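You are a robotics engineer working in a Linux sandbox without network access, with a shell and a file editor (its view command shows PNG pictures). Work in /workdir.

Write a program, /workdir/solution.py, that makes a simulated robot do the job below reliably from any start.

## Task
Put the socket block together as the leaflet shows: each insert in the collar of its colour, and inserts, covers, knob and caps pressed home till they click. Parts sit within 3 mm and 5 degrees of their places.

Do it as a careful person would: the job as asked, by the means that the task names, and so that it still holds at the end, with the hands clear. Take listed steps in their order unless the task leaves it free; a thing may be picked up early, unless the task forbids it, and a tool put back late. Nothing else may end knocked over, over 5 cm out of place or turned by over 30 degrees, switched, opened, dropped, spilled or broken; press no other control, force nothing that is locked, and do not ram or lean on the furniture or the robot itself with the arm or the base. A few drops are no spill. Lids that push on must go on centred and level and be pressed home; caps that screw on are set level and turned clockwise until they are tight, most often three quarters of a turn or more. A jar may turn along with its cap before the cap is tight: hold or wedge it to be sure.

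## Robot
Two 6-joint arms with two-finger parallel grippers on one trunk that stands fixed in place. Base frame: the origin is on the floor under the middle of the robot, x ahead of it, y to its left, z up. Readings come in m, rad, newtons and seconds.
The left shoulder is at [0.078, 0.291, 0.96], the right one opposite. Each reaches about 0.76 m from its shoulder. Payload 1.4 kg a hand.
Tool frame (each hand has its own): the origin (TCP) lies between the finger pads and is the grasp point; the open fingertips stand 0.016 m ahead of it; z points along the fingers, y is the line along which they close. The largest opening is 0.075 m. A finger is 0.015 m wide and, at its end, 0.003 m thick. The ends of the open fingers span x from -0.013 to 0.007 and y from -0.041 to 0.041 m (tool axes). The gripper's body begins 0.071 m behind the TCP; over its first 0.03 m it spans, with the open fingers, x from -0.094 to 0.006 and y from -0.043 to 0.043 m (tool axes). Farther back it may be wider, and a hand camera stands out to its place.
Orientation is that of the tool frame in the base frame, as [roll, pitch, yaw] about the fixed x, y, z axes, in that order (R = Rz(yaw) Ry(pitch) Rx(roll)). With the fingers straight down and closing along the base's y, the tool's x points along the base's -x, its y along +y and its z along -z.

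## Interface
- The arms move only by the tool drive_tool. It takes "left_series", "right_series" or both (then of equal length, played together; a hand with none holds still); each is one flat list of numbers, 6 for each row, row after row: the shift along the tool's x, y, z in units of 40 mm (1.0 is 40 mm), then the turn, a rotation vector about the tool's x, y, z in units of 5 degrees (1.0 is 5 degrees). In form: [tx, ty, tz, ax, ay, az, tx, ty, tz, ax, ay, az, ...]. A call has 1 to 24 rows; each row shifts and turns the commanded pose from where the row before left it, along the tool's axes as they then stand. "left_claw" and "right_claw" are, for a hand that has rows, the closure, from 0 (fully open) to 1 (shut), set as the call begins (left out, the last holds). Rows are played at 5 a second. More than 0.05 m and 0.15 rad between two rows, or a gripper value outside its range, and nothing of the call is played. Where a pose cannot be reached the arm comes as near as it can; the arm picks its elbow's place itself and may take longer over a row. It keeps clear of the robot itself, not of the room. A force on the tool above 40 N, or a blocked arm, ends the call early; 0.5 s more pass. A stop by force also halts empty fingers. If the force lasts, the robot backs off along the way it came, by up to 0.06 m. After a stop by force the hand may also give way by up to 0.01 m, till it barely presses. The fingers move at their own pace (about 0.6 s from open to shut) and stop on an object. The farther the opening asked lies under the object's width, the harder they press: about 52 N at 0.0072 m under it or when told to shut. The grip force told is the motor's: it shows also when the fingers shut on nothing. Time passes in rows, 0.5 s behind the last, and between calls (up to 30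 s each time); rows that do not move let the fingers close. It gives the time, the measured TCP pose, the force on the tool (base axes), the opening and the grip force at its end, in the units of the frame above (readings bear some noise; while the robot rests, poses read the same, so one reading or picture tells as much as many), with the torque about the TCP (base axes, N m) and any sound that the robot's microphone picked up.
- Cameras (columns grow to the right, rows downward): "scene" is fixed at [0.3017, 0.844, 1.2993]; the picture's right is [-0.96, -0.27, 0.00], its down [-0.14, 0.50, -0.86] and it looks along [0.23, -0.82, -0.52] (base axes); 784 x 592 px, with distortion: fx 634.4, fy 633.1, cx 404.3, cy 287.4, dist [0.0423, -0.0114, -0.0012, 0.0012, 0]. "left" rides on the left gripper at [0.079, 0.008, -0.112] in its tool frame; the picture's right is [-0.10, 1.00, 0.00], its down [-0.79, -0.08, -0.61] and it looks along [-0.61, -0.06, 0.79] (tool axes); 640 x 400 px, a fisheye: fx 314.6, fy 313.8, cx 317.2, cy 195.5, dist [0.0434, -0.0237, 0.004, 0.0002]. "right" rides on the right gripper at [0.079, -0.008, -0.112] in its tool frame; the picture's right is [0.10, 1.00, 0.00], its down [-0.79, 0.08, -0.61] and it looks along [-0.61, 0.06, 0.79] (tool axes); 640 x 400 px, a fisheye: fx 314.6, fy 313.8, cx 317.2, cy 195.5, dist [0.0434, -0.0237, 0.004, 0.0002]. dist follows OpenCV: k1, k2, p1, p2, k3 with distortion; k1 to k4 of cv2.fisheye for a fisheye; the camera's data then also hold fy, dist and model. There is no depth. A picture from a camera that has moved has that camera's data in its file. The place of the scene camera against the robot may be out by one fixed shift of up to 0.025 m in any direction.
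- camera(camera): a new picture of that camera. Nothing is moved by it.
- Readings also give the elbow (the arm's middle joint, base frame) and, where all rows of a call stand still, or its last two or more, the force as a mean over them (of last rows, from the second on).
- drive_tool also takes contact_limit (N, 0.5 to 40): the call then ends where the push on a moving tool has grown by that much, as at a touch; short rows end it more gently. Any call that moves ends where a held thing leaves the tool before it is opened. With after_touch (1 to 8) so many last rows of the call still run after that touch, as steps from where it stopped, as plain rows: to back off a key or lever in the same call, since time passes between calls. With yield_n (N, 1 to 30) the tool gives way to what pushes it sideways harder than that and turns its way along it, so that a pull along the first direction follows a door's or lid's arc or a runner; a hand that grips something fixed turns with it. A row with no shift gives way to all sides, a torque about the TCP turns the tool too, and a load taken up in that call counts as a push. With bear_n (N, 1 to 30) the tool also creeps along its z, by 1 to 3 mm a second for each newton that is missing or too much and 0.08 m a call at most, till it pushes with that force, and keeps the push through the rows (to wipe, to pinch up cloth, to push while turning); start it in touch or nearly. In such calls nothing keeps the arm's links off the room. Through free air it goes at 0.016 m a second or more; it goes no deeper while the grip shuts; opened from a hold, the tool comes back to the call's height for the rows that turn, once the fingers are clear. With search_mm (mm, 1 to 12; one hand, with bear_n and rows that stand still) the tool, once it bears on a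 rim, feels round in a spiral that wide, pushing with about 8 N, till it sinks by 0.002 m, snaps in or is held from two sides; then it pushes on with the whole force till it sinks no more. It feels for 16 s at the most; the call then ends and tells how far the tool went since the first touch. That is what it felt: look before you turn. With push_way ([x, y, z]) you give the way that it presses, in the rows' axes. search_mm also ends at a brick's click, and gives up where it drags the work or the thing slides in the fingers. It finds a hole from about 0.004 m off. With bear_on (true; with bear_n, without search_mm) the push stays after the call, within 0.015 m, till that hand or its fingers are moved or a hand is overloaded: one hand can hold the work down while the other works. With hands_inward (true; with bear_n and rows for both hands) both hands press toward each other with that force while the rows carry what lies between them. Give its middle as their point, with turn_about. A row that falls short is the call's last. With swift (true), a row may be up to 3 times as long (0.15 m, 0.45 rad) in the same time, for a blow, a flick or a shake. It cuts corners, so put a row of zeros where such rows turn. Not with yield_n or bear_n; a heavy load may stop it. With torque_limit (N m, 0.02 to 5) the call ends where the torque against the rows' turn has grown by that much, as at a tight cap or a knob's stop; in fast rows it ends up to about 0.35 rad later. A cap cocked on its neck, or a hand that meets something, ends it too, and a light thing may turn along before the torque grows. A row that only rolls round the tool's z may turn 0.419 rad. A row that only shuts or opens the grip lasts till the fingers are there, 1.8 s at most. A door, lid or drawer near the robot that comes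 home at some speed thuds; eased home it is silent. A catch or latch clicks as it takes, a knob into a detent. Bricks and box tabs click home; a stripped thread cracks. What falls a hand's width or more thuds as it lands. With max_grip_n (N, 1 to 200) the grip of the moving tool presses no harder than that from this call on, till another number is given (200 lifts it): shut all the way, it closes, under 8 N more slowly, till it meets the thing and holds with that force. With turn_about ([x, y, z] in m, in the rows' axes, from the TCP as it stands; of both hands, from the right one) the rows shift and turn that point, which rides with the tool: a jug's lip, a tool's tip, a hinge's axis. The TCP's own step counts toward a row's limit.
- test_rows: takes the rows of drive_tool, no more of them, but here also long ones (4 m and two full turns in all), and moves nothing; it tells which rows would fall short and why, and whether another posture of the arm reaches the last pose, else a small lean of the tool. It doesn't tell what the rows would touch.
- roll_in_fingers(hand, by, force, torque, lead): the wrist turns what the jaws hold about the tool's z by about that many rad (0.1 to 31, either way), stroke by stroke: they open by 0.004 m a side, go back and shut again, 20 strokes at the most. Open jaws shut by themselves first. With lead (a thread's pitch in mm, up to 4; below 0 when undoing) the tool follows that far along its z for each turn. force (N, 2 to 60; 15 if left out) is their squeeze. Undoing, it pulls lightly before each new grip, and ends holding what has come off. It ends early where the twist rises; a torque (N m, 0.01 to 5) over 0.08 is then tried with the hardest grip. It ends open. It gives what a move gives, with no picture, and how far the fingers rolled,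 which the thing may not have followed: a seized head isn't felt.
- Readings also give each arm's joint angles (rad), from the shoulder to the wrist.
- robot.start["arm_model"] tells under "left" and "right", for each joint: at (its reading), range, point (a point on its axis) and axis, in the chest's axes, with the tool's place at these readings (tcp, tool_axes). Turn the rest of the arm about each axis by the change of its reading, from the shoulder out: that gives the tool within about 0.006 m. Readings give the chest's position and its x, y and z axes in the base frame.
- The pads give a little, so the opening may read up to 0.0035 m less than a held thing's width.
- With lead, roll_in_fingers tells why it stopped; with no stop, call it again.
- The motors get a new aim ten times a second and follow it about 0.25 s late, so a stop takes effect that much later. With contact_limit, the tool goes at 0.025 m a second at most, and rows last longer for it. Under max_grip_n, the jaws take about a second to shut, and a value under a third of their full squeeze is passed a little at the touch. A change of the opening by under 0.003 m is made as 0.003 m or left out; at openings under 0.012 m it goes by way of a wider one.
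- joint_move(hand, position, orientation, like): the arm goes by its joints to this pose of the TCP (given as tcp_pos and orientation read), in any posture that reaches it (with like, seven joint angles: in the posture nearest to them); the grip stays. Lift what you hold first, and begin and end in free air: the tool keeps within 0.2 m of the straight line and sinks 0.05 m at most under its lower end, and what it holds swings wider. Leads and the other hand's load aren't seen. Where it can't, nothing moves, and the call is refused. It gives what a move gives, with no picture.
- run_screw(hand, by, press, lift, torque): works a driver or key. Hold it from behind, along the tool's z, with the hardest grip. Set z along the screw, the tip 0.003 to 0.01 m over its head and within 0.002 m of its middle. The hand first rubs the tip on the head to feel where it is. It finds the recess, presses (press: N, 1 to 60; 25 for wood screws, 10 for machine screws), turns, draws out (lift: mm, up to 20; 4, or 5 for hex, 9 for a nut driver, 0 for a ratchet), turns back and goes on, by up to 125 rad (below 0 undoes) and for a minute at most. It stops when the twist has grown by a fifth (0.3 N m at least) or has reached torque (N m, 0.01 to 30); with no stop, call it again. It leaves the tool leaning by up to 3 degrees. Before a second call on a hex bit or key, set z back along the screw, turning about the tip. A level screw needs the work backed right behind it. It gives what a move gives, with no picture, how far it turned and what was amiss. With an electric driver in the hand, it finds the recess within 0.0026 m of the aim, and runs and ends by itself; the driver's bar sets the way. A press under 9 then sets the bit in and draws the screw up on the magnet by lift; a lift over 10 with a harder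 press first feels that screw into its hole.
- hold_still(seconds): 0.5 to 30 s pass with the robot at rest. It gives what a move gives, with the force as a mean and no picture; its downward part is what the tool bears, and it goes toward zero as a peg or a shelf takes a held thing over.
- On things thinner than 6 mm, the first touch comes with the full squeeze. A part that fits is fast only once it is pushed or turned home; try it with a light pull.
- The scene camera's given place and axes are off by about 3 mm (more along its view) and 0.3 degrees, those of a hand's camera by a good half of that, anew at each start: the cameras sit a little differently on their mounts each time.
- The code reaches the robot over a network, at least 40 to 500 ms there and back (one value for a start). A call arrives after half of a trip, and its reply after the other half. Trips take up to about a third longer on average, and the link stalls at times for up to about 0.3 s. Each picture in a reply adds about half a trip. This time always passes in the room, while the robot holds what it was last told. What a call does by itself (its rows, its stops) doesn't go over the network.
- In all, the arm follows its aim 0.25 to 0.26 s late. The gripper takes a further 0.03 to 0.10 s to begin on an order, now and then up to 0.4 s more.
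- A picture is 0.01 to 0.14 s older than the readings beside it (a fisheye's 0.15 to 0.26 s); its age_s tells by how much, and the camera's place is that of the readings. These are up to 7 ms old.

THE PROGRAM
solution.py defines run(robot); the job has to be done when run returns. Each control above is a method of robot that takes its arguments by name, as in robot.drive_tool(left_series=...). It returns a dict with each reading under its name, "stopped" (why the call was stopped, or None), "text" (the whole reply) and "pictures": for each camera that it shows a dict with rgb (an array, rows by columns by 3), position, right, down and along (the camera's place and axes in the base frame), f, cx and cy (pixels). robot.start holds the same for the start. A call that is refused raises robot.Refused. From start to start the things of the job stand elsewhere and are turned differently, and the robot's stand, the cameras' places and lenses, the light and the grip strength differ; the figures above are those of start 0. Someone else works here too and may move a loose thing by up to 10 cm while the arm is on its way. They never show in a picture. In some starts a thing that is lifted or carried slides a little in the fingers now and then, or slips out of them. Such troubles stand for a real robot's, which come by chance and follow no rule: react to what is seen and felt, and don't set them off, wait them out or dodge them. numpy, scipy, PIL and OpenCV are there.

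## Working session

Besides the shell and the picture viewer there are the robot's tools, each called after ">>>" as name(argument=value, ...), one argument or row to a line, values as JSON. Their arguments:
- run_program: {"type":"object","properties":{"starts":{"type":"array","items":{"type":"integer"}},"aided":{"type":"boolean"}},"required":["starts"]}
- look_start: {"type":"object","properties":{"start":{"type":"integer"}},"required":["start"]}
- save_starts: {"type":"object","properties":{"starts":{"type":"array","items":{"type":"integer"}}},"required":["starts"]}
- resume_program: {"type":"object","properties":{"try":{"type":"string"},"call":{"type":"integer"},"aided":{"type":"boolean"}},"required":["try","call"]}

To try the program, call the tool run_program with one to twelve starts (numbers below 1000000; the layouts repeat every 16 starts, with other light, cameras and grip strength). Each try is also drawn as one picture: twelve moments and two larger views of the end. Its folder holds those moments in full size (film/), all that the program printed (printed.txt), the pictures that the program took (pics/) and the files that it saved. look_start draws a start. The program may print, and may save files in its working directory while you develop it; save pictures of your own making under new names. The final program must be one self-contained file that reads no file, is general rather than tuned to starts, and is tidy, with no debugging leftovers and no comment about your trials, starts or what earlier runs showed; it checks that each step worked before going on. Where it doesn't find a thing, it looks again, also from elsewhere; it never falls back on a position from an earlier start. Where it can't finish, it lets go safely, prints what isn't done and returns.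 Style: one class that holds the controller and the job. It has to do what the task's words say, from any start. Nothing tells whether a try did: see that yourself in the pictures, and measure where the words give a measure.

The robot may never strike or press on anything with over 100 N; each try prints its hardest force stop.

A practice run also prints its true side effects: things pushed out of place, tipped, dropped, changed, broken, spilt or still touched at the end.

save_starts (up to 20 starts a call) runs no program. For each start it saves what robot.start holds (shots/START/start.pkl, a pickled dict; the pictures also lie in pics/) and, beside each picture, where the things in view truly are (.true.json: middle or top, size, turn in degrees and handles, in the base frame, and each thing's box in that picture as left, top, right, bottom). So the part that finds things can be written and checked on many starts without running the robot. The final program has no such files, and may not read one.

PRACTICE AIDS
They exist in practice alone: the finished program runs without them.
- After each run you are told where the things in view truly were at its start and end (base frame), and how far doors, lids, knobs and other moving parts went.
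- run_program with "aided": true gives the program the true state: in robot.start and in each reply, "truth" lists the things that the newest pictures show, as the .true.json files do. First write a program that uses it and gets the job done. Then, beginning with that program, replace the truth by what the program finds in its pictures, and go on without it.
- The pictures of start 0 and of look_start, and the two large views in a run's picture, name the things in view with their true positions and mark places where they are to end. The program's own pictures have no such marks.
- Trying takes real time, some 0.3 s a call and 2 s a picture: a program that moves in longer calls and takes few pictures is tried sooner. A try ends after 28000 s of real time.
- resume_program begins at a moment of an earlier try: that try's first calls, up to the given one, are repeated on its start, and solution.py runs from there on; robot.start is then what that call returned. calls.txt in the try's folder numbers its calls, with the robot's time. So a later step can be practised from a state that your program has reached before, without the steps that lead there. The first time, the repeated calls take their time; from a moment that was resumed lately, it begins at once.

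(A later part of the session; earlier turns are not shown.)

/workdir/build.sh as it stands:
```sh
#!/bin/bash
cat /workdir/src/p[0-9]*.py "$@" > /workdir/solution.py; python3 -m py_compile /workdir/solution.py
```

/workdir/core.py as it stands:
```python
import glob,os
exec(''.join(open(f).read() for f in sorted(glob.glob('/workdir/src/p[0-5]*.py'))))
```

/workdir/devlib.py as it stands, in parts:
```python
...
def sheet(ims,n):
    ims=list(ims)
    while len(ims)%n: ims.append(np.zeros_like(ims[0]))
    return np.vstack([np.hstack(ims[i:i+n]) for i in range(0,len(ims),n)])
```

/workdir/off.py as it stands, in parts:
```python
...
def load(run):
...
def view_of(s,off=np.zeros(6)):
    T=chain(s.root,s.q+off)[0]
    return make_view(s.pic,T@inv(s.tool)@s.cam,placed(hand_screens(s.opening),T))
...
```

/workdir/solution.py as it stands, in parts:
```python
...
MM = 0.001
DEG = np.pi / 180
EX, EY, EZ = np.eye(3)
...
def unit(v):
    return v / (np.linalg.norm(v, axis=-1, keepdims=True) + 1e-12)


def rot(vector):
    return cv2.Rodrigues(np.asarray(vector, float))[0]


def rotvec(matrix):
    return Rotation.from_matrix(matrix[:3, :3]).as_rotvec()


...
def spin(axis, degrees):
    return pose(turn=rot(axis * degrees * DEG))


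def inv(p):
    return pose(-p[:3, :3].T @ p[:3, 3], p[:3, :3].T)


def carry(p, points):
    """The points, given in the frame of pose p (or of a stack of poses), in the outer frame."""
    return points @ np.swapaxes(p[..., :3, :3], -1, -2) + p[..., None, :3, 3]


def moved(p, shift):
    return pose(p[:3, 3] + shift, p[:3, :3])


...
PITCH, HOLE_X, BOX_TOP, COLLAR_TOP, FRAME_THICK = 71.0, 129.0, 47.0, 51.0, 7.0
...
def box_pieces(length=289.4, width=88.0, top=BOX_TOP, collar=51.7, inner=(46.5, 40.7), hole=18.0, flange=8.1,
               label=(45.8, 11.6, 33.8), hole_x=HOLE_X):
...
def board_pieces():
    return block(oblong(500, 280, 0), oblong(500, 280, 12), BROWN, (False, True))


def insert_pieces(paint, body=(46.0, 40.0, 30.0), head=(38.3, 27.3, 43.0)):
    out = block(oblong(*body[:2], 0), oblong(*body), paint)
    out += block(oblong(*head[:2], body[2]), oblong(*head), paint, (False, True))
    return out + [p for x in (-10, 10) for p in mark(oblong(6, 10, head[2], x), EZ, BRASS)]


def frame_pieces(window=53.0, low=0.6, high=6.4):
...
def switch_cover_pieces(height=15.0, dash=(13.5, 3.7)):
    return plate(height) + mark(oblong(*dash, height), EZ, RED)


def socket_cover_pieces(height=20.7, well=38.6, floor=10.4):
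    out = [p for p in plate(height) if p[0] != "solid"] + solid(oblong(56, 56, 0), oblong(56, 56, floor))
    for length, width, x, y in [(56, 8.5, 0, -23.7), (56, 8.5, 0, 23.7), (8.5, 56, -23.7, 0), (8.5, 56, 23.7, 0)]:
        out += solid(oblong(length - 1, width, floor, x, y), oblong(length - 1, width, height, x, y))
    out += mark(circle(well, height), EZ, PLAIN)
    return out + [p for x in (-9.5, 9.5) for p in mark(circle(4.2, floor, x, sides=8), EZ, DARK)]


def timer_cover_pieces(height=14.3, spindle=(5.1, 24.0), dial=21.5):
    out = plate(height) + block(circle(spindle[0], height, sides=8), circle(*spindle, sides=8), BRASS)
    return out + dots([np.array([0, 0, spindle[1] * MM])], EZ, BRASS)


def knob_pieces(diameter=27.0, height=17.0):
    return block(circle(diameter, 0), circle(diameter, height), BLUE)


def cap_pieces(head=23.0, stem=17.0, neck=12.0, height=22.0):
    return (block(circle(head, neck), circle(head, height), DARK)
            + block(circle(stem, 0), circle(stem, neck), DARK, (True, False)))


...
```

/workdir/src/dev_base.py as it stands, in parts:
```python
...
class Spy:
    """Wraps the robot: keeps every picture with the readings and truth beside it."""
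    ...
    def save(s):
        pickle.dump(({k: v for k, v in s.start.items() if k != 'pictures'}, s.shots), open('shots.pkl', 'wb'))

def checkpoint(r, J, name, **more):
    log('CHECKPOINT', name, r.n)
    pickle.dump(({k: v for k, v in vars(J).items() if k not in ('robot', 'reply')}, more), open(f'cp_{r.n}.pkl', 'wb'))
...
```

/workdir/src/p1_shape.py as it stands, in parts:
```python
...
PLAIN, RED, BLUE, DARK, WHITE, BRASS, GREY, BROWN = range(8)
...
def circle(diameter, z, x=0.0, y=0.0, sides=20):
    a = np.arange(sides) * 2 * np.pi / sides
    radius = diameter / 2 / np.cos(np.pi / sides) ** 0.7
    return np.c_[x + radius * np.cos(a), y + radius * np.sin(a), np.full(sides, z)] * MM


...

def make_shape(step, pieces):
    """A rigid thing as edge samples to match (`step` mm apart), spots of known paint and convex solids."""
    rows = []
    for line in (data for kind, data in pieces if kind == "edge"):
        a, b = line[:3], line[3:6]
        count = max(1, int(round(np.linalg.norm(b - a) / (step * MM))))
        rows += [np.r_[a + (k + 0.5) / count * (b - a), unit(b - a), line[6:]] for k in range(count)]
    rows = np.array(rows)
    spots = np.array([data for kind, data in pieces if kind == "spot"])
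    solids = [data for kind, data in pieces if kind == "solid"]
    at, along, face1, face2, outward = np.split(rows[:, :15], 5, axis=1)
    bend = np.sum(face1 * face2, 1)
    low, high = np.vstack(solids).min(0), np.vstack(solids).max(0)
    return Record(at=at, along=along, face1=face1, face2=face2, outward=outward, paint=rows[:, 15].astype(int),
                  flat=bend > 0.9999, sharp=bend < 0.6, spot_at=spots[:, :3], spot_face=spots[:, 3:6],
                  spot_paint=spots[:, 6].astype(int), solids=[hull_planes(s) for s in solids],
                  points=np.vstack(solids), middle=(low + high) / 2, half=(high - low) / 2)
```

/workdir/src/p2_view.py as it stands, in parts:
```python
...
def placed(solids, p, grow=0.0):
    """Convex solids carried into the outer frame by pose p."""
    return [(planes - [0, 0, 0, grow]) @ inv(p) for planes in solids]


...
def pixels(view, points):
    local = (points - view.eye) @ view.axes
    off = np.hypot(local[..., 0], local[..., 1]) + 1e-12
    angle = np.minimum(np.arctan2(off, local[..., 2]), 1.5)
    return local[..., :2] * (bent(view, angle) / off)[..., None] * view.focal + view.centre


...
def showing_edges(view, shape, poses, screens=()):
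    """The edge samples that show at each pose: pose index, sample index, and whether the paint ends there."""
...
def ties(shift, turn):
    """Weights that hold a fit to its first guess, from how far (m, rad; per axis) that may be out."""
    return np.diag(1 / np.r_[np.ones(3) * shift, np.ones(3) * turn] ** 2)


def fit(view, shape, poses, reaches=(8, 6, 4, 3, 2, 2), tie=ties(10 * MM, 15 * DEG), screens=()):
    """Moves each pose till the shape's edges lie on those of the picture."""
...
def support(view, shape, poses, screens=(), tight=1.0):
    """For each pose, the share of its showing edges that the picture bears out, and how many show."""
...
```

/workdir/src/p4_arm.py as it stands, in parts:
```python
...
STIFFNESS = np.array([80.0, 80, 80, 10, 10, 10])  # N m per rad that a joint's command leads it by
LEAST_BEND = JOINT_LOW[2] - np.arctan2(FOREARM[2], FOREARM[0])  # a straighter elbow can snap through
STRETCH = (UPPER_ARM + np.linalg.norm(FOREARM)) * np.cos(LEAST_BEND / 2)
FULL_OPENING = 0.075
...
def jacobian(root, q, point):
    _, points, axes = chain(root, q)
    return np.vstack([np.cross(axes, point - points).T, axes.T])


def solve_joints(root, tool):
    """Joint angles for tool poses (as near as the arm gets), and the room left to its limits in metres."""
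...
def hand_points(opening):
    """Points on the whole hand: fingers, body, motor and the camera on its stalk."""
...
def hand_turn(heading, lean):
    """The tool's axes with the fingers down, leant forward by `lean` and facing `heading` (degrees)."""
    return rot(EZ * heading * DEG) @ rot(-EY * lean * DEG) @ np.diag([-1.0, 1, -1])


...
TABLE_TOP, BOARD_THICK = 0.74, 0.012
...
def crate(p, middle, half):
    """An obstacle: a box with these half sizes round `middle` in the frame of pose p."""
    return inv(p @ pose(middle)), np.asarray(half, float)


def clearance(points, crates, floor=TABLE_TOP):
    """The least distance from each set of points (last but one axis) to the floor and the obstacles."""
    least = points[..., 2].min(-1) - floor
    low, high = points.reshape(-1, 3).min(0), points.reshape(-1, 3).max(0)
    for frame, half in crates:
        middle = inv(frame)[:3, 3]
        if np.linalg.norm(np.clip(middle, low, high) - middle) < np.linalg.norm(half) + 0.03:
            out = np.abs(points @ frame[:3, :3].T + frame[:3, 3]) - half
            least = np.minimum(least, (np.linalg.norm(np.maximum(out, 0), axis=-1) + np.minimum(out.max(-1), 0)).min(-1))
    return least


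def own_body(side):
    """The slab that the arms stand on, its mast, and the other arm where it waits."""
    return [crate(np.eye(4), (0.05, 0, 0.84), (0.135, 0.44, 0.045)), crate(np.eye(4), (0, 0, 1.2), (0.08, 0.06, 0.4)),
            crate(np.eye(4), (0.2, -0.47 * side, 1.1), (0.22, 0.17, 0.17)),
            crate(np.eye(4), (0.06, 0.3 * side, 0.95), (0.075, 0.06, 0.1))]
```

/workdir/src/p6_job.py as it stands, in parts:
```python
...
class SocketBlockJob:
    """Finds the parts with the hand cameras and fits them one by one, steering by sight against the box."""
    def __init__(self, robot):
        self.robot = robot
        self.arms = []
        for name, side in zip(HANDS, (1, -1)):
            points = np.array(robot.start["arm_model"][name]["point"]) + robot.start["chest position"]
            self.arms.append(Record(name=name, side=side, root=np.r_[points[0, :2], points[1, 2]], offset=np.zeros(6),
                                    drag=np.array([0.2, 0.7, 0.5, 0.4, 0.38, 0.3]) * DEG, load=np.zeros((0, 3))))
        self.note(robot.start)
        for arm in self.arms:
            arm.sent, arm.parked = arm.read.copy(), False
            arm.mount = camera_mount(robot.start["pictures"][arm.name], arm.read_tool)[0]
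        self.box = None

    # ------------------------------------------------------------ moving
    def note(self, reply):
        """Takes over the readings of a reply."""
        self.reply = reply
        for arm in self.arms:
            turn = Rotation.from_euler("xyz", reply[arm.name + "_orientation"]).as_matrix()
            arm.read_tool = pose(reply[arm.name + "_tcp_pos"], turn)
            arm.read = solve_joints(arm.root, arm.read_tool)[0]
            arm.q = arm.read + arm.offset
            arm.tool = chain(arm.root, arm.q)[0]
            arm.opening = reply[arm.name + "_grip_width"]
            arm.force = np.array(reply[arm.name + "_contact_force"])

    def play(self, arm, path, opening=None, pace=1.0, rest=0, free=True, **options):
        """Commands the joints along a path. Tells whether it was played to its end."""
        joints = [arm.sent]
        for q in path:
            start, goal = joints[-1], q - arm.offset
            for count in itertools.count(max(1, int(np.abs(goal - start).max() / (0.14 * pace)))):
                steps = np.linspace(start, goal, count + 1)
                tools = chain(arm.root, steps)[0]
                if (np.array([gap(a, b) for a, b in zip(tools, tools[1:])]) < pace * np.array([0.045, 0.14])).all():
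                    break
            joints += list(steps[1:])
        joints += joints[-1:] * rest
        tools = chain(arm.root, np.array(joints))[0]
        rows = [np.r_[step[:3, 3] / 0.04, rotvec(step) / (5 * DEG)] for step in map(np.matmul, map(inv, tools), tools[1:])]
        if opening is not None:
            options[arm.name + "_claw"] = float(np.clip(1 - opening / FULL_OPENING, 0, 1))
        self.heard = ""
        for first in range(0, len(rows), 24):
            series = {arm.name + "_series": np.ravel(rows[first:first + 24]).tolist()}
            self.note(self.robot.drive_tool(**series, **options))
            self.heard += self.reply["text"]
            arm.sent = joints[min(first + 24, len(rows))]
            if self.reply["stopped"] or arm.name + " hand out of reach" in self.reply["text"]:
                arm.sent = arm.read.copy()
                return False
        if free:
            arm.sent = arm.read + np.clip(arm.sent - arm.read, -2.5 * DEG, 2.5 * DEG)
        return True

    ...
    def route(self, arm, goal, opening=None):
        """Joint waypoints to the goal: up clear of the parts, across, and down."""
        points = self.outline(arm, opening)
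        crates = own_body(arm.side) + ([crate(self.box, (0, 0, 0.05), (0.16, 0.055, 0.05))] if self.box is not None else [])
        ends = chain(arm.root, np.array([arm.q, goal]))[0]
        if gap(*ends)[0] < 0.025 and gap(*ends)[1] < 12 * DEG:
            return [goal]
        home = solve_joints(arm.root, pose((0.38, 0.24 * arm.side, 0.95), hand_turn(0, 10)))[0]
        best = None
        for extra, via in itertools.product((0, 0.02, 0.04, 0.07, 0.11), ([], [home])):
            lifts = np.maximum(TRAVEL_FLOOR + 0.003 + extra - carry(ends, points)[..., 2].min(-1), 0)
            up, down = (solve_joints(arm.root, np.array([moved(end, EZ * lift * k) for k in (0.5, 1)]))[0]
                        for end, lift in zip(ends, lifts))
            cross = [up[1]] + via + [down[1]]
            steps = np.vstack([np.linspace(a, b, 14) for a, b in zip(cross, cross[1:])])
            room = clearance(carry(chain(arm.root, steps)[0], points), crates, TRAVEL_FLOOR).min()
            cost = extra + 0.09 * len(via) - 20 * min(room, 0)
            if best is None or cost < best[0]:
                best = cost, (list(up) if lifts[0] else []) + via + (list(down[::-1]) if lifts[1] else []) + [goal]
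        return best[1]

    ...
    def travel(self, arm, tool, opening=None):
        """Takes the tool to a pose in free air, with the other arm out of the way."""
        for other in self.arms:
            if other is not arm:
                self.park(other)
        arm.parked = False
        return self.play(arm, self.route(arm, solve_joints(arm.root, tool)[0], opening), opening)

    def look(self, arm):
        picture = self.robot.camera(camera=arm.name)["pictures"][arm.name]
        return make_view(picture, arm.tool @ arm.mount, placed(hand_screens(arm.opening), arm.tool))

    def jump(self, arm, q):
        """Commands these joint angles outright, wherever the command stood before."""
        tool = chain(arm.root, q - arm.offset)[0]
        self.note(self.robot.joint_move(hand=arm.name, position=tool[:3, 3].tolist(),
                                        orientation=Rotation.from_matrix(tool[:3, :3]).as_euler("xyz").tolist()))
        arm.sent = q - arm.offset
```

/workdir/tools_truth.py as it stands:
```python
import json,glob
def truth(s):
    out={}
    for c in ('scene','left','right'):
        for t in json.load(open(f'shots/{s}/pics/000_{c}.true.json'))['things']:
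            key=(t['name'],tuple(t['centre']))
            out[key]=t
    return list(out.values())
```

```bash
cd /workdir && python3 - <<'EOF'
from off import *
st,S=load('runs/007_start15')
ims=[]
for i,c in ((19,(.319,-.138,.757)),(21,(.686,-.135,.755)),(20,(.425,-.043,.763)),(9,(.446,.021,.764)),(6,(.495,.11,.773)),(8,(.507,.412,.75))):
    v=view_of(S[i]); u=pixels(v,np.array(c)); k=4 if i in(19,21,20) else 2.6; size=480
    M=np.array([[k,0,size/2-k*u[0]],[0,k,size/2-k*u[1]]]); im=cv2.warpAffine(v.rgb[:,:,::-1],M,(size,size),flags=cv2.INTER_CUBIC)
    im=(255*(im/255.)**.7).astype(np.uint8); ims.append(im)
cv2.imwrite('v/s.png',sheet(ims,3))
EOF
```

```text
(no output)
```

View /workdir/v/s.png

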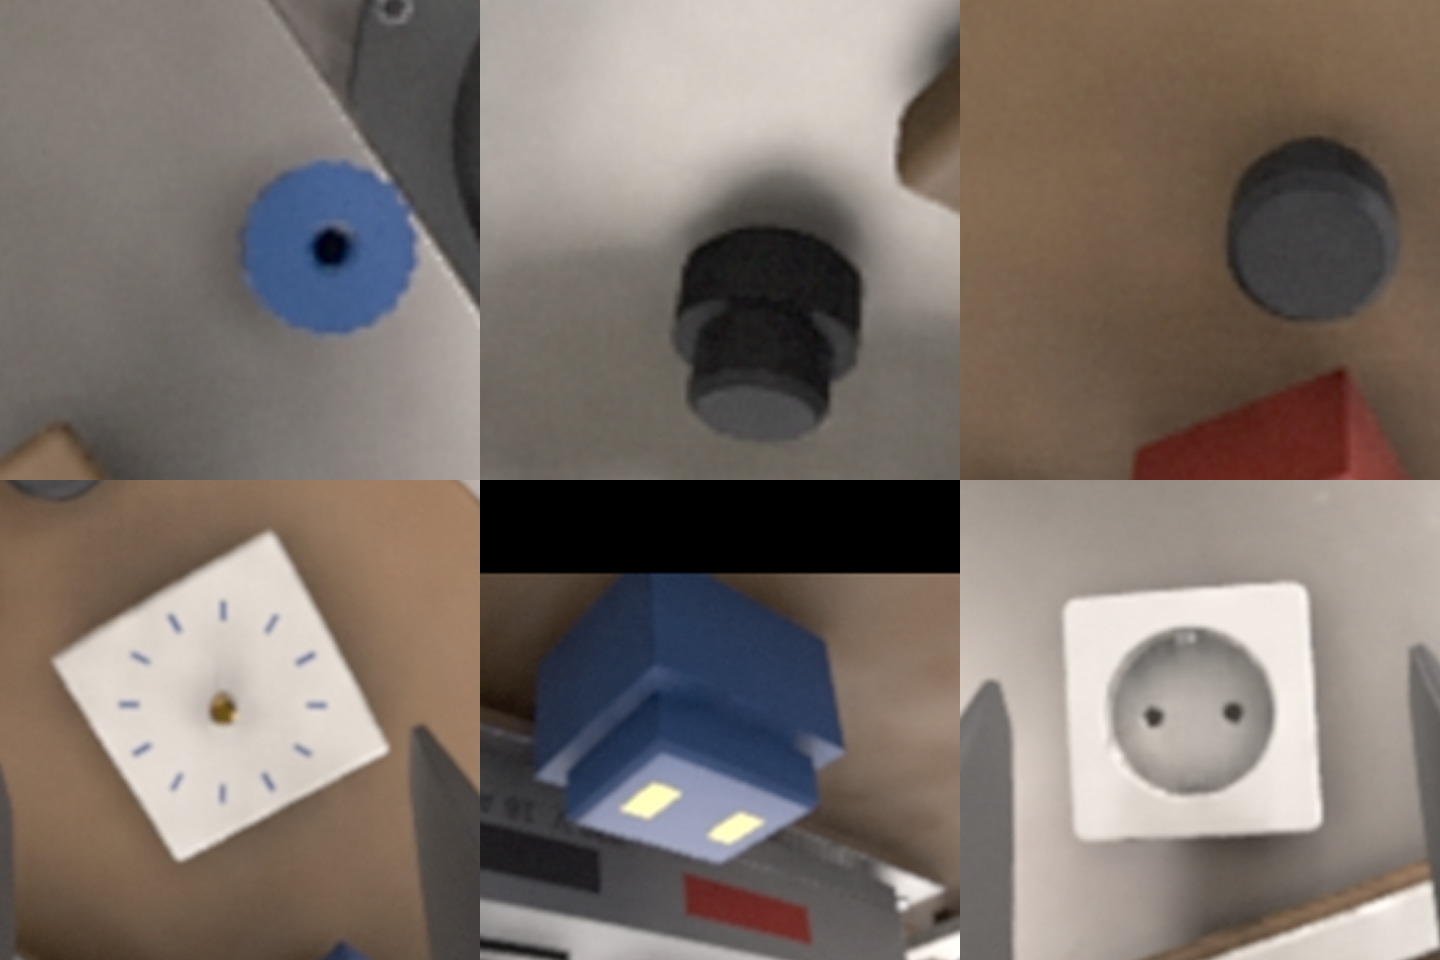

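```bash
cd /workdir && python3 - <<'EOF'
from tools_truth import truth
for s in range(16):
    T=truth(s); o=[]
    for t in T:
        n=t['name']
        if not any(w in n for w in('insert','cover','knob','cap','wall box')): continue
        ab=''.join(w[:2] for w in n.split()); c=t['centre']
        o.append(f"{ab}({c[0]*1000:.0f},{c[1]*1000:.0f}"+(f",t{t['tilt']}" if t['tilt'] else '')+')')
    print(s,len(o),' '.join(o))
EOF
```

```text
0 11 wabo(596,132) cofr(564,362) swin(521,243) soin(380,81) tiin(383,-100,t15) swco(452,175) soco(400,275) tico(499,-197) tikn(601,-93) blca(622,-183) blca(413,-42)
1 11 wabo(611,56) cofr(545,278) swin(514,133) soin(357,-30,t90) tiin(465,-35) swco(415,76) soco(437,158) tico(439,-210,t11) tikn(554,-232) blca(525,-45) blca(640,-154)
2 11 wabo(580,-54) cofr(488,211) swin(428,105) soin(382,-278) tiin(427,304) swco(376,4) soco(332,121,t20) tico(337,-87) tikn(434,10) blca(485,-230) blca(290,-204,t180)
3 11 wabo(642,-29,t6) cofr(493,247) swin(480,122) soin(345,-184,t90) tiin(386,-86) swco(395,5) soco(361,103) tico(536,-338) tikn(438,-220) blca(466,-111) blca(487,-30)
4 11 wabo(484,95) cofr(422,318) swin(391,405) soin(306,-187,t90) tiin(257,290,t26) swco(334,117) soco(382,215) tico(259,8,t16) tikn(442,-166) blca(234,-63,t180) blca(370,-26)
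5 11 wabo(518,130) cofr(434,346) swin(419,141) soin(437,52) tiin(426,-173) swco(355,-141,t13) soco(324,215) tico(315,-34,t17) tikn(402,-38) blca(597,-74) blca(524,-191)
6 11 wabo(538,11) cofr(456,227) swin(425,119) soin(410,-215) tiin(540,-323) swco(351,22) soco(325,121) tico(345,-76) tikn(336,-248,t34) blca(453,-9) blca(412,-345)
7 11 wabo(525,43) cofr(480,270) swin(444,150) soin(456,-216,t19) tiin(341,-127) swco(354,72) soco(312,215,t15) tico(330,-31) tikn(328,-197) blca(437,-32) blca(396,-81)
8 11 wabo(572,-34) cofr(496,184) swin(462,96) soin(582,-286,t24) tiin(426,-165) swco(445,-35) soco(394,60) tico(421,-315,t13) tikn(368,-41) blca(632,-229) blca(522,-324)
9 11 wabo(587,112) cofr(530,336) swin(374,25) soin(457,90) tiin(395,-227) swco(385,119) soco(426,245) tico(545,-232) tikn(374,-68) blca(616,-141) blca(453,-237)
10 11 wabo(571,39) cofr(482,253) swin(391,-95) soin(496,-84) tiin(481,43) swco(398,32) soco(387,122) tico(391,-171) tikn(492,-308) blca(644,-172) blca(391,-26)
11 11 wabo(608,-78,t6) cofr(481,230) swin(454,107) soin(535,130) tiin(477,-129) swco(317,30,t17) soco(369,138) tico(438,13) tikn(379,-283) blca(478,-286) blca(540,-286)
12 11 wabo(477,-39) cofr(415,184) swin(389,49) soin(378,-329) tiin(369,-26) swco(281,-22) soco(251,65,t16) tico(512,-287,t15) tikn(284,-262) blca(335,-211) blca(272,-215)
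13 11 wabo(527,-27) cofr(468,197) swin(439,75) soin(428,-43) tiin(296,-106,t27) swco(324,-17) soco(356,81) tico(547,-249) tikn(321,-204) blca(332,-300,t90) blca(417,-343)
14 11 wabo(566,128) cofr(532,357) swin(490,239) soin(598,-80) tiin(369,70) swco(357,173) soco(378,271) tico(446,-3) tikn(393,-72) blca(460,-111) blca(450,127)
15 11 wabo(584,95) cofr(522,318) swin(483,-58) soin(447,-173) tiin(495,110) swco(361,165,t17) soco(507,412) tico(446,21) tikn(319,-138,t180) blca(425,-43) blca(686,-135,t180)
```

```bash
cd /workdir && python3 - <<'EOF'
import re
# --- shapes: shifting pieces
s=open('src/p1_shape.py').read()
s=s.replace('''def make_shape(step, pieces):''','''def shifted(pieces, shift):
    moves = {"edge": np.r_[shift, shift, np.zeros(10)], "spot": np.r_[shift, np.zeros(4)], "solid": shift}
    return [(kind, data + moves[kind]) for kind, data in pieces]


def make_shape(step, pieces):''')
open('src/p1_shape.py','w').write(s)
EOF
cat >> src/p2_view.py <<'EOF'


def scatter(view, guess, count, spread):
    """A guess, and others like it that are out by some `spread` degrees as the camera sees them."""
    turns = Rotation.from_rotvec(np.random.default_rng(count).normal(0, spread * DEG, (count, 3))).as_matrix()
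    return np.array([guess] + [pose(view.eye, turn) @ pose(-view.eye) @ guess for turn in turns])


def best_fit(view, thing, guesses, tie=ties(15 * MM, 6 * DEG), screens=(), reaches=(12, 8, 6, 4, 3)):
    """The pose that the picture bears out best, starting from these guesses, and how well it does."""
    poses = fit(view, thing.rough, guesses, reaches, tie, screens)
    scores, counts = support(view, thing.rough, poses, screens)
    best = fit(view, thing.shape, poses[np.argmax(scores * counts ** 0.3)], (3, 2, 2, 2), tie, screens)
    return best[0], support(view, thing.shape, best, screens)[0][0]
EOF
cat > src/p5_plan.py <<'EOF'


# ---------------------------------------------------------------- the parts, and ways to hold them

PAD = np.array([-0.5, 0, 8.5]) * MM  # middle of a finger's 15 mm square end, in the tool's frame
TIP = np.array([7, 0, 16]) * MM  # the fingers' lowest edge when the hand leans forward
SIDE_RESTS = [spin(EX, 90), spin(EX, -90)]
END_RESTS = [spin(EY, 90), spin(EY, -90)]
UPRIGHT, UPSIDE_DOWN = np.eye(4), spin(EX, 180)


def make_grips(holds):
    """Tool poses in a part's frame. A hold is (heading, x, z, width, fitting), in degrees and mm.

    A hold for fitting keeps the fingers above z; any other has their ends centred there and comes from all round.
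    """
    rows = []
    for heading, x, z, width, fitting in holds:
        for back, lean in itertools.product((0, 180), range(-40, 56, 5) if fitting else range(-180, 180, 10)):
            rise = 7.5 * (abs(np.cos(lean * DEG)) + abs(np.sin(lean * DEG))) * fitting
            tool = pose(np.array([x, 0, z + rise]) * MM, hand_turn(heading + back, lean)) @ pose(-PAD)
            rows.append((tool, width * MM, fitting))
    tools, widths, fitting = map(np.array, zip(*rows))
    return Record(tool=tools, width=widths, fitting=fitting)


def make_thing(name, pieces, step=1.5, **facts):
    return Record(name=name, pieces=pieces, shape=make_shape(step, pieces), rough=make_shape(2.5 * step, pieces),
                  pose=None, **facts)


def make_part(name, pieces, seats, turns, holds, rests, joint, press):
    """A loose part; lengths in mm. `seats` are its places (x, z) on the box, and it looks the same in `turns` turns.

    `press` is the height on it where the fingertips push it home, and how far apart they stand for that.
    """
    return make_thing(name, pieces, seats=[pose((x * MM, 0, z * MM)) for x, z in seats], seat=None, done=False,
                      turns=np.array([spin(EZ, 360 * k / turns) for k in range(turns)]), grips=make_grips(holds),
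                      rests=[UPRIGHT] + rests, joint=joint, press=np.array(press) * MM)


def make_joint(entry, depth, lip, slope, offset, yaw=0.0):
    """How a part meets the box, in mm and degrees.

    It meets the rim `entry` over its seat and is safely in at `depth` under that. Its corner at `lip` (x, y) goes in
    first, tilted by `slope` and set back by `offset` (inward for a peg, outward, below zero, for what goes over one).
    """
    return Record(entry=entry * MM, depth=depth * MM, lip=np.array(lip) * MM, slope=np.array(slope) * DEG,
                  offset=np.array(offset) * MM, yaw=yaw * DEG)


def make_parts():
    """The parts in the order in which they go on."""
    parts, all_rests = [], SIDE_RESTS + END_RESTS + [UPSIDE_DOWN]
    for name, paint, x in (("socket", DARK, 0), ("switch", RED, -PITCH), ("timer", BLUE, PITCH)):
        holds = [(90, 0, 19, 46, True), (0, 0, 19, 40, True), (90, 0, 20, 46, False), (0, 0, 20, 40, False)]
        parts.append(make_part(name + " insert", insert_pieces(paint), [(x, 17)], 2, holds, all_rests,
                               make_joint(34, 14, (23, 20), (5.5, 6), (3.5, 3.5)), (43, 20)))
    parts.append(make_part("frame", frame_pieces(), [(0, BOX_TOP)], 2, [(90, 35.5, 2.5, 18, True)], [],
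                           make_joint(4, 3, (97, 26), (2, 4), (-2, -3), 0.6), (7, 50)))
    for name, pieces, x, height in (("socket", socket_cover_pieces(), 0, 20.7), ("switch", switch_cover_pieces(), -PITCH, 15),
                                    ("timer", timer_cover_pieces(), PITCH, 14.3)):
        holds = [(heading, 0, z, 56, z < 5) for heading in (90, 0) for z in (4, 8)]
        parts.append(make_part(name + " cover", pieces, [(x, 54)], 2, holds, all_rests,
                               make_joint(6, 4, (19, 13.5), (3, 4), (-2, -2)), (height, 44)))
    parts.append(make_part("knob", knob_pieces(), [(PITCH, 68.3)], 12, [(90, 0, 3.5, 27, True), (90, 0, 8.5, 27, False)],
                           SIDE_RESTS + [UPSIDE_DOWN], make_joint(9.7, 6, (0, 3), (0, 0), (0, 0)), (17, 6)))
    for _ in range(2):
        parts.append(make_part("cap", cap_pieces(), [(-HOLE_X, 35), (HOLE_X, 35)], 12,
                               [(90, 0, 12, 23, True), (90, 0, 16, 23, False)], SIDE_RESTS + [UPSIDE_DOWN],
                               make_joint(12, 7, (0, 8.5), (0, 9), (0, 2)), (22, 6)))
    return parts


def resting(shape, turn, spot):
    """The pose of a shape that lies turned this way with its middle over a spot of the floor."""
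    middle = turn[:3, :3] @ shape.middle
    return moved(turn, spot - [middle[0], middle[1], (shape.points @ turn[2, :3]).min()])


def way_up(tools):
    """The way nearest to straight up that slides the fingers off what lies between them."""
    return unit(EZ - tools[..., :3, 1] * tools[..., 2:3, 1])


def hand_costs(arm, tools, opening, crates):
    """How awkward each tool pose is for the arm, or infinity where it cannot be had."""
    raised = tools.copy()
    raised[:, :3, 3] += 0.03 * way_up(tools)
    room = np.minimum(solve_joints(arm.root, tools)[1], solve_joints(arm.root, raised)[1])
    costs, k = np.full(len(tools), np.inf), np.flatnonzero(room > 4 * MM)
    if len(k):
        points = hand_points(min(opening, FULL_OPENING))
        tip = points[:, 2] > -0.02
        near, far = (clearance(carry(tools[k], points[which]), crates + own_body(arm.side)) for which in (tip, ~tip))
        cost = (0.6 * (1 + tools[k, 2, 2]) + 1.5 * np.exp(-room[k] / 0.012) + 2 * tools[k, 2, 1] ** 2
                + 2 * np.exp(-np.abs(far) / 0.008) + 0.5 * np.exp(-np.abs(near) / 0.002))
        costs[k] = np.where((near > 0.5 * MM) & (far > 4 * MM), cost, np.inf)
    return costs


def grip_costs(arms, part, poses, crates, spare, usable=True):
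    """For each pose of a part, and each arm and grip: its cost, and which of the part's like turns is best for it."""
    grips, variants = part.grips, (np.array(poses)[:, None] @ part.turns).reshape(-1, 4, 4)
    costs = np.full((len(variants), len(arms), len(grips.tool)), np.inf)
    level = np.abs(variants[:, 2, :3] @ grips.tool[:, :3, 1].T) < 0.62
    from_above = variants[:, 2, :3] @ grips.tool[:, :3, 2].T < -0.5
    for width in np.unique(grips.width):
        n, g = np.nonzero(level & from_above & usable & (grips.width == width))
        for a, arm in enumerate(arms if len(n) else []):
            costs[n, a, g] = hand_costs(arm, variants[n] @ grips.tool[g], width + spare, crates)
    costs = costs.reshape(len(poses), len(part.turns), -1)
    return costs.min(1), costs.argmin(1)
EOF
cat > src/p7_work.py <<'EOF'

    def land(self, arm, tool, up=EZ, free=True):
        """Comes down to a pose with every joint under way, so that the friction of each can be allowed for."""
        goal = solve_joints(arm.root, tool)[0]
        turns = np.array(list(itertools.product((-3, -1.5, 0, 1.5, 3), repeat=3)))
        starts = np.array([moved(tool, 0.014 * up) @ pose(PAD, rot(turn * DEG)) @ pose(-PAD) for turn in turns])
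        runs = solve_joints(arm.root, starts)[0] - goal
        run = runs[np.argmax(np.minimum(np.abs(runs) / (2 * DRAG), 1)[:, :5].sum(1) - 0.05 * np.abs(turns).sum(1))]
        drag = np.sign(run) * DRAG
        path = [run + drag] * 2 + [share * run - drag for share in (1, 0.7, 0.4, 0.15, 0)]
        self.play(arm, goal + arm.sag + np.array(path), free=False)
        if free:
            arm.sag = np.clip(arm.sag + 0.35 * (goal - arm.q), -DRAG, DRAG)
        return ((tool - arm.tool) @ np.r_[PAD, 1])[:3]

    def bearing(self, arm, tool, force, point):
        """The joint commands that make the soft arm, held at this pose, push with a force through a point."""
        q = solve_joints(arm.root, tool)[0]
        return q + arm.sag + jacobian(arm.root, q, point)[:3].T @ force / STIFFNESS

    def ease(self, arm, goal, rows, **options):
        """Takes the joint commands evenly to a goal, whatever the hand is up against."""
        return self.play(arm, np.linspace(arm.sent + arm.offset, goal, rows + 1)[1:], free=False, **options)

    def rise(self, arm, shift):
        """Takes the push off the hand and draws it straight away."""
        tools = np.array([moved(arm.tool, share * shift) for share in (0, 0.2, 0.45, 0.7, 1)])
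        path = solve_joints(arm.root, tools)[0]
        lead = np.clip(3 * (path[-1] - path[0]) / 4, -DRAG, DRAG)
        return self.play(arm, path + arm.sag + lead, rest=1)

    # ------------------------------------------------------------ planning

    def crates(self, skip=None):
        out = [crate(self.board.pose, (0, 0, BOARD_THICK / 2), (0.25, 0.14, BOARD_THICK / 2))]
        out += [crate(self.box.pose, np.array(middle) * MM, np.array(half) * MM)
                for middle, half in (((0, 0, 23.5), (145, 44, 23.5)), ((0, 0, 4), (160, 52, 4)))]
        for part in self.parts:
            if part is not skip and (part.done or part.pose is not None):
                where = self.box.pose @ part.seat if part.done else part.pose
                if not (part.done and skip is not None and "insert" in part.name and "insert" not in skip.name):
                    out.append(crate(where, part.shape.middle, part.shape.half))
        return out

    def staging_poses(self, part):
        """Ways to lay a part on bare, level spots, where it can be taken anew."""
        spots = np.array([[x, y, TABLE_TOP] for x in np.arange(0.27, 0.56, 0.015) for y in np.arange(-0.4, 0.41, 0.015)])
        beyond = (np.abs(carry(inv(self.board.pose), spots)[:, :2]) - (0.25, 0.14)).max(1)
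        spots[beyond < 0, 2] += BOARD_THICK
        others = self.crates(part)[1:]
        room = np.min([np.abs(beyond)] + [outside(spots + 0.012 * EZ, other) for other in others], axis=0)
        room -= np.linalg.norm(part.shape.half[:2])
        chosen = []
        for wish in ((0.4, 0), (0.36, 0.12), (0.36, -0.12), (0.45, 0.2), (0.45, -0.2), (0.42, -0.32)):
            k = np.argmax(np.minimum(room, 0.035) - 0.12 * np.linalg.norm(spots[:, :2] - wish, axis=1))
            if room[k] > 0.006 and k not in chosen:
                chosen.append(k)
        round_part = len(part.turns) > 4
        return [resting(part.shape, spin(EZ, yaw) @ rest, spots[k]) for k in chosen for rest in part.rests
                for yaw in range(0, 1 if round_part and rest[2, 2] ** 2 > 0.5 else 180, 30)]

    def plan(self, part):
        """The first carry of the best way to a seat, be it straight there or by laying the part down between grips."""
        crates = self.crates(part)
        seats = [seat for seat in part.seats if not any(other.done and np.allclose(other.seat, seat) for other in self.parts)]
        goals = [self.box.pose @ seat for seat in seats]
        take, take_turn = grip_costs(self.arms, part, [part.pose], crates, 0.014)
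        shallow = [goal @ pose((0, 0, part.joint.entry - part.joint.depth)) for goal in goals]
        costs, turns = grip_costs(self.arms, part, shallow, crates, 0.005, part.grips.fitting)
        if (take + costs).min() > 2.0:
            stages = self.staging_poses(part)
            put, put_turn = grip_costs(self.arms, part, stages, crates, 0.014)
            ahead = costs
            for _ in range(3):
                ahead = np.vstack([costs, put + (put + ahead.min(0)).min(1, keepdims=True) + 1.0])
            goals, costs, turns = goals + stages, ahead, np.vstack([turns, put_turn])
        k, way = np.unravel_index((take + costs).argmin(), costs.shape)
        log('plan', part.name, round(take[0, way], 2), round(costs[k, way], 2), 'stage' if k >= len(seats) else 'seat')  #D
        if np.isinf(take[0, way] + costs[k, way]):
            raise RuntimeError("no grip takes it to its place")
        arm, g = divmod(way, len(part.grips.tool))
        first, last = part.turns[take_turn[0, way]], part.turns[turns[k, way]]
        return Record(arm=self.arms[arm], take=first @ part.grips.tool[g], width=part.grips.width[g],
                      renamed=first @ inv(last), goal=goals[k], seat=seats[k] if k < len(seats) else None)

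    # ------------------------------------------------------------ taking and laying down

    def see_part(self, arm, part, spread):
        view = self.look(arm)
        part.pose, score = best_fit(view, part, scatter(view, part.pose, 24, spread))
        show(self, view, (part.shape, part.pose, ())); log('   see part', round(score, 2), part.pose[:3, 3] * 1000)  #D

    def see_held(self, arm, part, view, spread):
        """Finds how the part sits in the fingers, which fix it along their closing line only."""
        axes = np.kron(np.eye(2), arm.tool[:3, :3])
        tie = axes @ ties(np.array([6, 0.15, 6]) * MM, np.array([0.25, 8, 0.25]) * DEG) @ axes.T
        guesses = [arm.tool @ pose((x, 0, z)) @ arm.hold for x in (0, -spread, spread) for z in (0, -spread, spread)]
        seen, score = best_fit(view, part, guesses, tie, reaches=(8, 6, 4, 3))
        log('   see held', round(score, 2), ((inv(arm.tool) @ seen - arm.hold) @ np.r_[part.shape.middle, 1])[:3] * 1000, np.degrees(rotvec(inv(arm.tool) @ seen @ inv(arm.hold))))  #D
        arm.hold = inv(arm.tool) @ seen
        arm.load = carry(arm.hold, part.shape.points)

    def see_box(self, arm, view, spread, part=None):
        screens = placed(part.shape.solids, arm.tool @ arm.hold, MM) if part else []
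        seen, score = best_fit(view, self.box, scatter(view, self.box.pose, 12 if spread > 1 else 3, spread), screens=screens)
        log('   see box', round(score, 2), (seen - self.box.pose)[:3, 3] * 1000, np.degrees(rotvec(seen @ inv(self.box.pose))))  #D
        self.box.pose = seen
        show(self, view, (self.box.shape, seen, screens), *([(part.shape, arm.tool @ arm.hold, ())] if part else []))  #D

    def pick(self, part, step):
        arm = step.arm
        opening = min(step.width + 0.02, FULL_OPENING)
        tool = part.pose @ step.take
        self.travel(arm, moved(tool, 0.04 * way_up(tool)), opening)
        self.see_part(arm, part, 2.0)
        tool = part.pose @ step.take
        self.land(arm, moved(tool, 0.018 * way_up(tool)))
        self.see_part(arm, part, 0.4)
        tool = part.pose @ step.take
        for slack in (1, 1.2, 1.4, 1.7, 2, 2.5):
            miss = self.land(arm, tool, way_up(tool))
            log('   land', miss * 1000)  #D
            if np.linalg.norm(miss / [2, 2, 1.2]) < slack * MM:
                break
        self.play(arm, [], opening=0, rest=4)
        log('   closed', arm.opening * 1000, step.width * 1000)  #D
        if abs(arm.opening + MM - step.width) > 3 * MM:
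            raise RuntimeError("the fingers missed it")
        arm.hold, part.pose = inv(step.take) @ step.renamed, None
        self.rise(arm, 0.045 * EZ)
        view = self.look(arm)
        self.see_held(arm, part, view, 3 * MM)
        show(self, view, (part.shape, arm.tool @ arm.hold, ()))  #D

    def release(self, arm, spare):
        self.ease(arm, arm.q + arm.sag, 2)
        self.play(arm, [], opening=arm.opening + spare, rest=3)
        arm.hold, arm.load = None, np.zeros((0, 3))
        self.rise(arm, 0.035 * way_up(arm.tool))

    def lay_down(self, part, step):
        arm = step.arm
        tool = step.goal @ inv(arm.hold)
        self.travel(arm, moved(tool, 0.025 * EZ))
        for depth in np.arange(0, 0.021, 0.004):
            if self.land(arm, moved(tool, -depth * EZ), free=False)[2] < -4 * MM:
                break
        part.pose = arm.tool @ arm.hold
        self.release(arm, 0.016)
        self.see_part(arm, part, 1.5)

    # ------------------------------------------------------------ fitting

    def work_in(self, arm, part, seat, side):
        """Dips one corner in, slides it against the rim, levels the part and lets it sink. Tells how deep it got."""
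        joint, signs = part.joint, np.array([side, 1])
        mouth = self.box.pose @ seat @ pose((0, 0, joint.entry))
        corner, back = np.r_[signs * joint.lip, 0], np.r_[-signs * joint.offset, 0]
        tilt = np.array([-joint.slope[1], side * joint.slope[0], -side * joint.yaw])

        def tool_at(tilts, shift):
            return mouth @ pose(corner + shift, rot(tilt * tilts)) @ pose(-corner) @ inv(arm.hold)

        def push(tilts, shift, down, aside, rows):
            force = mouth[:3, :3] @ (-aside * unit(back) - down * EZ)
            self.ease(arm, self.bearing(arm, tool_at(tilts, shift), force, mouth[:3, 3]), rows)
            tell()  #D

        def tell():  #D
            p = inv(mouth) @ arm.tool @ arm.hold; log('      at', (carry(p, corner[None])[0] - corner) * 1000, p[:3, 3] * 1000, np.degrees(rotvec(p)), arm.force)  #D
        dip = -3 * MM * EZ
        self.land(arm, tool_at(1, back + dip), mouth[:3, 2], free=False)
        tell()  #D
        push(1, back + dip, 2.5, 0, 2)
        push(1, dip, 3, 2.5, 4)
        push(np.array([1, 0, 0]), dip, 3.5, 2, 3)
        push(0, dip, 4, 2, 3)
        push(0, -joint.depth * EZ, 2, 0, 3)
        return -(inv(mouth) @ arm.tool @ arm.hold)[2, 3]

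    def fit_in(self, part, step):
        arm, joint = step.arm, part.joint

        def above(height):
            return self.box.pose @ step.seat @ pose((0, 0, joint.entry + height)) @ inv(arm.hold)

        self.travel(arm, above(0.03))
        self.see_box(arm, self.look(arm), 2.0, part)
        for side in (1, -1) * 3:
            self.land(arm, above(0.016))
            view = self.look(arm)
            self.see_held(arm, part, view, 2 * MM)
            self.see_box(arm, view, 0.4, part)
            depth = self.work_in(arm, part, step.seat, side)
            log('   depth', round(depth * 1000, 1))  #D
            self.see_box(arm, self.look(arm), 0.4, part); log('   seen at', (inv(self.box.pose @ step.seat) @ arm.tool @ arm.hold)[:3, 3] * 1000)  #D
            if depth > 0.65 * joint.depth:
                part.seat = step.seat
                return self.release(arm, 0.007)
            self.rise(arm, 0.025 * EZ)
        raise RuntimeError("it would not go in")

    def press_home(self, part):
        """Pushes with the fingertips, harder and harder, till the part clicks."""
        height, opening = part.press
        crates = self.crates(part)
        ways = np.array([part.seat @ pose((0, 0, height + 3 * MM), hand_turn(heading, lean)) @ pose(-TIP)
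                         for heading in (0, 90, 180, 270) for lean in range(10, 56, 5)])
        costs = np.array([hand_costs(arm, self.box.pose @ ways, opening, crates) + 0.3 * arm.parked for arm in self.arms])
        a, k = np.unravel_index(costs.argmin(), costs.shape)
        arm = self.arms[a]
        log('   press', arm.name, k, round(costs.min(), 2))  #D
        self.travel(arm, moved(self.box.pose @ ways[k], 0.03 * EZ), opening)
        self.see_box(arm, self.look(arm), 1.5)
        up, clicks = self.box.pose[:3, 2], self.clicks
        tool = self.box.pose @ ways[k]
        self.land(arm, moved(tool, 0.004 * up))
        for depth in (0.002, 0.005):
            self.land(arm, moved(tool, -depth * up), free=False)
        def tell(): log('      tip', carry(inv(self.box.pose @ part.seat) @ arm.tool, TIP[None])[0] * 1000 - [0, 0, height * 1000], arm.force, self.clicks)  #D
        tell()  #D
        for force in (5, 12, 18, 24, 30):
            self.ease(arm, self.bearing(arm, tool, -force * up, carry(tool, TIP[None])[0]), 3)
            log('   force', force); tell()  #D
            if self.clicks > clicks:
                break
        self.ease(arm, arm.q + arm.sag, 3)
        self.rise(arm, 0.035 * EZ)
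        return self.clicks > clicks
EOF
python3 - <<'EOF'
s=open('/workdir/src/p4_arm.py').read()
s=s.replace('''LEAST_BEND =''','''DRAG = np.array([0.22, 0.7, 0.45, 0.4, 0.38, 0.35]) * DEG  # what a moving joint trails its command by
LEAST_BEND =''',1)
old=s[s.index('def clearance('):s.index('def own_body')]
new='''def outside(points, obstacle):
    """How far each point lies outside an obstacle; below zero within it."""
    frame, half = obstacle
    out = np.abs(points @ frame[:3, :3].T + frame[:3, 3]) - half
    return np.linalg.norm(np.maximum(out, 0), axis=-1) + np.minimum(out.max(-1), 0)


def clearance(points, crates, floor=TABLE_TOP):
    """The least distance from each set of points (last but one axis) to the floor and the obstacles."""
    sets = points.reshape(-1, *points.shape[-2:])
    least, middles = sets[..., 2].min(-1) - floor, sets.mean(1)
    radii = np.linalg.norm(sets - middles[:, None], axis=-1).max(1)
    for obstacle in crates:
        k = np.flatnonzero(outside(middles, obstacle) - radii < np.minimum(least, 0.03))
        least[k] = np.minimum(least[k], outside(sets[k], obstacle).min(-1))
    return least.reshape(points.shape[:-2])


'''
s=s.replace(old,new); open('/workdir/src/p4_arm.py','w').write(s)
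s=open('/workdir/src/p6_job.py').read()
s=s.replace('''drag=np.array([0.2, 0.7, 0.5, 0.4, 0.38, 0.3]) * DEG, load=np.zeros((0, 3))))
        self.note''','''sag=np.zeros(6), hold=None, load=np.zeros((0, 3))))
        self.clicks = 0
        self.note''')
s=s.replace('''        self.box = None
''','''        self.box, self.board = make_thing("box", box_pieces(), 3), make_thing("board", board_pieces(), 6)
        self.parts = make_parts()
''')
s=s.replace('''        self.reply = reply
''','''        self.reply = reply
        self.clicks += "snap" in reply["text"]
''')
s=s.replace('''        self.heard = ""
''','').replace('''            self.heard += self.reply["text"]
''','')
s=s.replace("([crate(self.box, (0, 0, 0.05), (0.16, 0.055, 0.05))] if self.box is not None else [])","([] if self.box.pose is None else [crate(self.box.pose, (0, 0, 0.05), (0.16, 0.055, 0.05))])")
s=s.replace("self.route(arm, solve_joints(arm.root, tool)[0], opening), opening)","self.route(arm, solve_joints(arm.root, tool)[0], opening), opening, rest=1)")
s=s[:s.index('\n    def jump')]
open('/workdir/src/p6_job.py','w').write(s)
EOF
cat > src/dev_exp.py <<'EOF'
def show(J,v,*items):
    k=2; im=cv2.resize(v.rgb[:,:,::-1],None,fx=k,fy=k,interpolation=cv2.INTER_CUBIC)
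    for shape,p,screens in items:
        h,i,_=showing_edges(v,shape,p[None],screens)
        for u in pixels(v,carry(p,shape.at[i])): cv2.circle(im,(int((u[0]+.5)*k*4-2),int((u[1]+.5)*k*4-2)),3,(0,255,0),-1,cv2.LINE_AA,2)
    cv2.imwrite(f'v{J.robot.n:03d}.jpg',im[:640]); log('   pic',J.robot.n)
    J.robot.shots[-1].setdefault('extra',[]).append(dict(cam=pose(v.eye,v.axes),poses=[it[1] for it in items],tool=[a.tool for a in J.arms]))
TN={'frame':'cover frame','knob':'timer knob','cap':'blanking cap'}
def setup(robot):
    r=Spy(robot); J=SocketBlockJob(r); T=list(r.truth.values())
    def tp(t,h): return pose(np.array(t['centre'])-[0,0,h/2],rot(EZ*t['yaw']*DEG))
    J.box.pose=tp(r.truth['wall box'],.051); J.board.pose=tp(r.truth['brown parts board'],.023)
    for p in J.parts:
        t=[t for t in T if t['name']==TN.get(p.name,p.name)]
        if t: T.remove(t[0]); p.pose=tp(t[0],t[0]['size'][2])
    return r,J
def add_to_box(J,part):
    part.done=True; J.box=make_thing('box',J.box.pieces+shifted(part.pieces,part.seat[:3,3]),3,**{}) if 0 else Record(**{**vars(make_thing('box',J.box.pieces+shifted(part.pieces,part.seat[:3,3]),3)),'pose':J.box.pose})
def do_part(r,J,part):
    r.tag=part.name
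    for k in range(4):
        step=J.plan(part); log('   arm',step.arm.name,'width',step.width,'lean',np.degrees(np.arccos(-(part.pose@step.take)[2,2])))
        J.pick(part,step)
        if step.seat is None: J.lay_down(part,step); continue
        J.fit_in(part,step)
        ok=J.press_home(part) if part.name!='frame' else True
        log('DONE',part.name,ok); add_to_box(J,part); checkpoint(r,J,part.name); return
EOF
cat > src/dev_e6.py <<'EOF'
def run(robot):
    r,J=setup(robot)
    try:
        for part in J.parts[:4]: do_part(r,J,part)
    finally: r.save()
EOF
./build.sh src/dev_base.py src/dev_exp.py src/dev_e6.py
cat > t7.py <<'EOF'
import pickle,sys,time,os
os.chdir('/workdir/v'); exec(open('/workdir/solution.py').read()); os.chdir('/workdir')
from tools_truth import truth
def log(*a): print(*a,end=' | ')
for s in map(int,sys.argv[1:]):
    st=pickle.load(open(f'shots/{s}/start.pkl','rb')); st['truth']=truth(s)
    r,J=setup(Record(start=st,Refused=Exception)); print('\nlayout',s)
    for p in J.parts:
        t0=time.time()
        try:
            step=J.plan(p); print(step.arm.name,round(np.degrees(np.arccos(-(p.pose@step.take)[2,2]))),step.width,round(time.time()-t0,1))
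            p.seat=step.seat if step.seat is not None else p.seats[-1]
        except RuntimeError as e: print(e); p.seat=p.seats[0]
        p.done=True
EOF
python3 t7.py 10 14
```

```text
layout 10
plan socket insert 1.01 0.29 seat | right 45 0.046 0.0
plan switch insert 0.09 0.14 seat | left 30 0.046 0.0
plan timer insert 0.15 0.21 seat | right 40 0.046 0.0
plan frame 0.12 0.24 seat | left 35 0.018000000000000002 0.0
plan socket cover 0.28 0.22 seat | left 40 0.056 0.0
plan switch cover 0.22 0.34 seat | left 40 0.056 0.0
plan timer cover 0.18 0.46 seat | right 35 0.056 0.0
plan knob inf inf seat | no grip takes it to its place
plan cap 0.2 0.27 seat | right 45 0.023 0.0
plan cap 0.06 0.15 seat | left 25 0.023 0.1

layout 14
plan socket insert 0.17 1.62 stage | right 35 0.04 1.3
plan switch insert 0.07 0.11 seat | left 25 0.046 0.0
plan timer insert 0.08 0.17 seat | left 30 0.046 0.0
plan frame 0.06 0.19 seat | left 25 0.018000000000000002 0.0
plan socket cover 0.18 0.12 seat | left 30 0.056 0.0
plan switch cover 0.12 0.22 seat | left 25 0.056 0.0
plan timer cover 0.4 0.77 seat | right 50 0.056 0.0
plan knob 0.4 inf seat | no grip takes it to its place
plan cap 0.12 0.25 seat | right 35 0.023 0.1
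plan cap 0.07 0.29 seat | left 25 0.023 0.1
```

```bash
cd /workdir && python3 - <<'EOF'
s=open('src/p7_work.py').read()
old=s[s.index("        for part in self.parts:\n            if part is not skip and (part.done"):s.index("    def staging_poses")]
new='''        for part in self.parts:
            if part.done and part is not skip:
                half = np.r_[part.shape.half[:2], part.press[0] / 2]
                out.append(crate(self.box.pose @ part.seat, half[2] * EZ, half))
            elif part.pose is not None and part is not skip:
                out.append(crate(part.pose, part.shape.middle, part.shape.half))
        return out

'''
s=s.replace(old,new); open('src/p7_work.py','w').write(s)
EOF
./build.sh src/dev_base.py src/dev_exp.py src/dev_e6.py; python3 t7.py 10
```

```text
layout 10
plan socket insert 1.01 0.29 seat | right 45 0.046 0.0
plan switch insert 0.09 0.14 seat | left 30 0.046 0.0
plan timer insert 0.15 0.21 seat | right 40 0.046 0.0
plan frame 0.18 inf seat | no grip takes it to its place
plan socket cover 0.28 0.24 seat | left 40 0.056 0.0
plan switch cover 0.22 0.36 seat | left 40 0.056 0.0
plan timer cover 0.18 0.47 seat | right 35 0.056 0.0
plan knob 0.28 0.19 seat | right 40 0.027 0.0
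plan cap 0.18 0.29 seat | right 40 0.023 0.0
plan cap 0.06 0.16 seat | left 25 0.023 0.1
```

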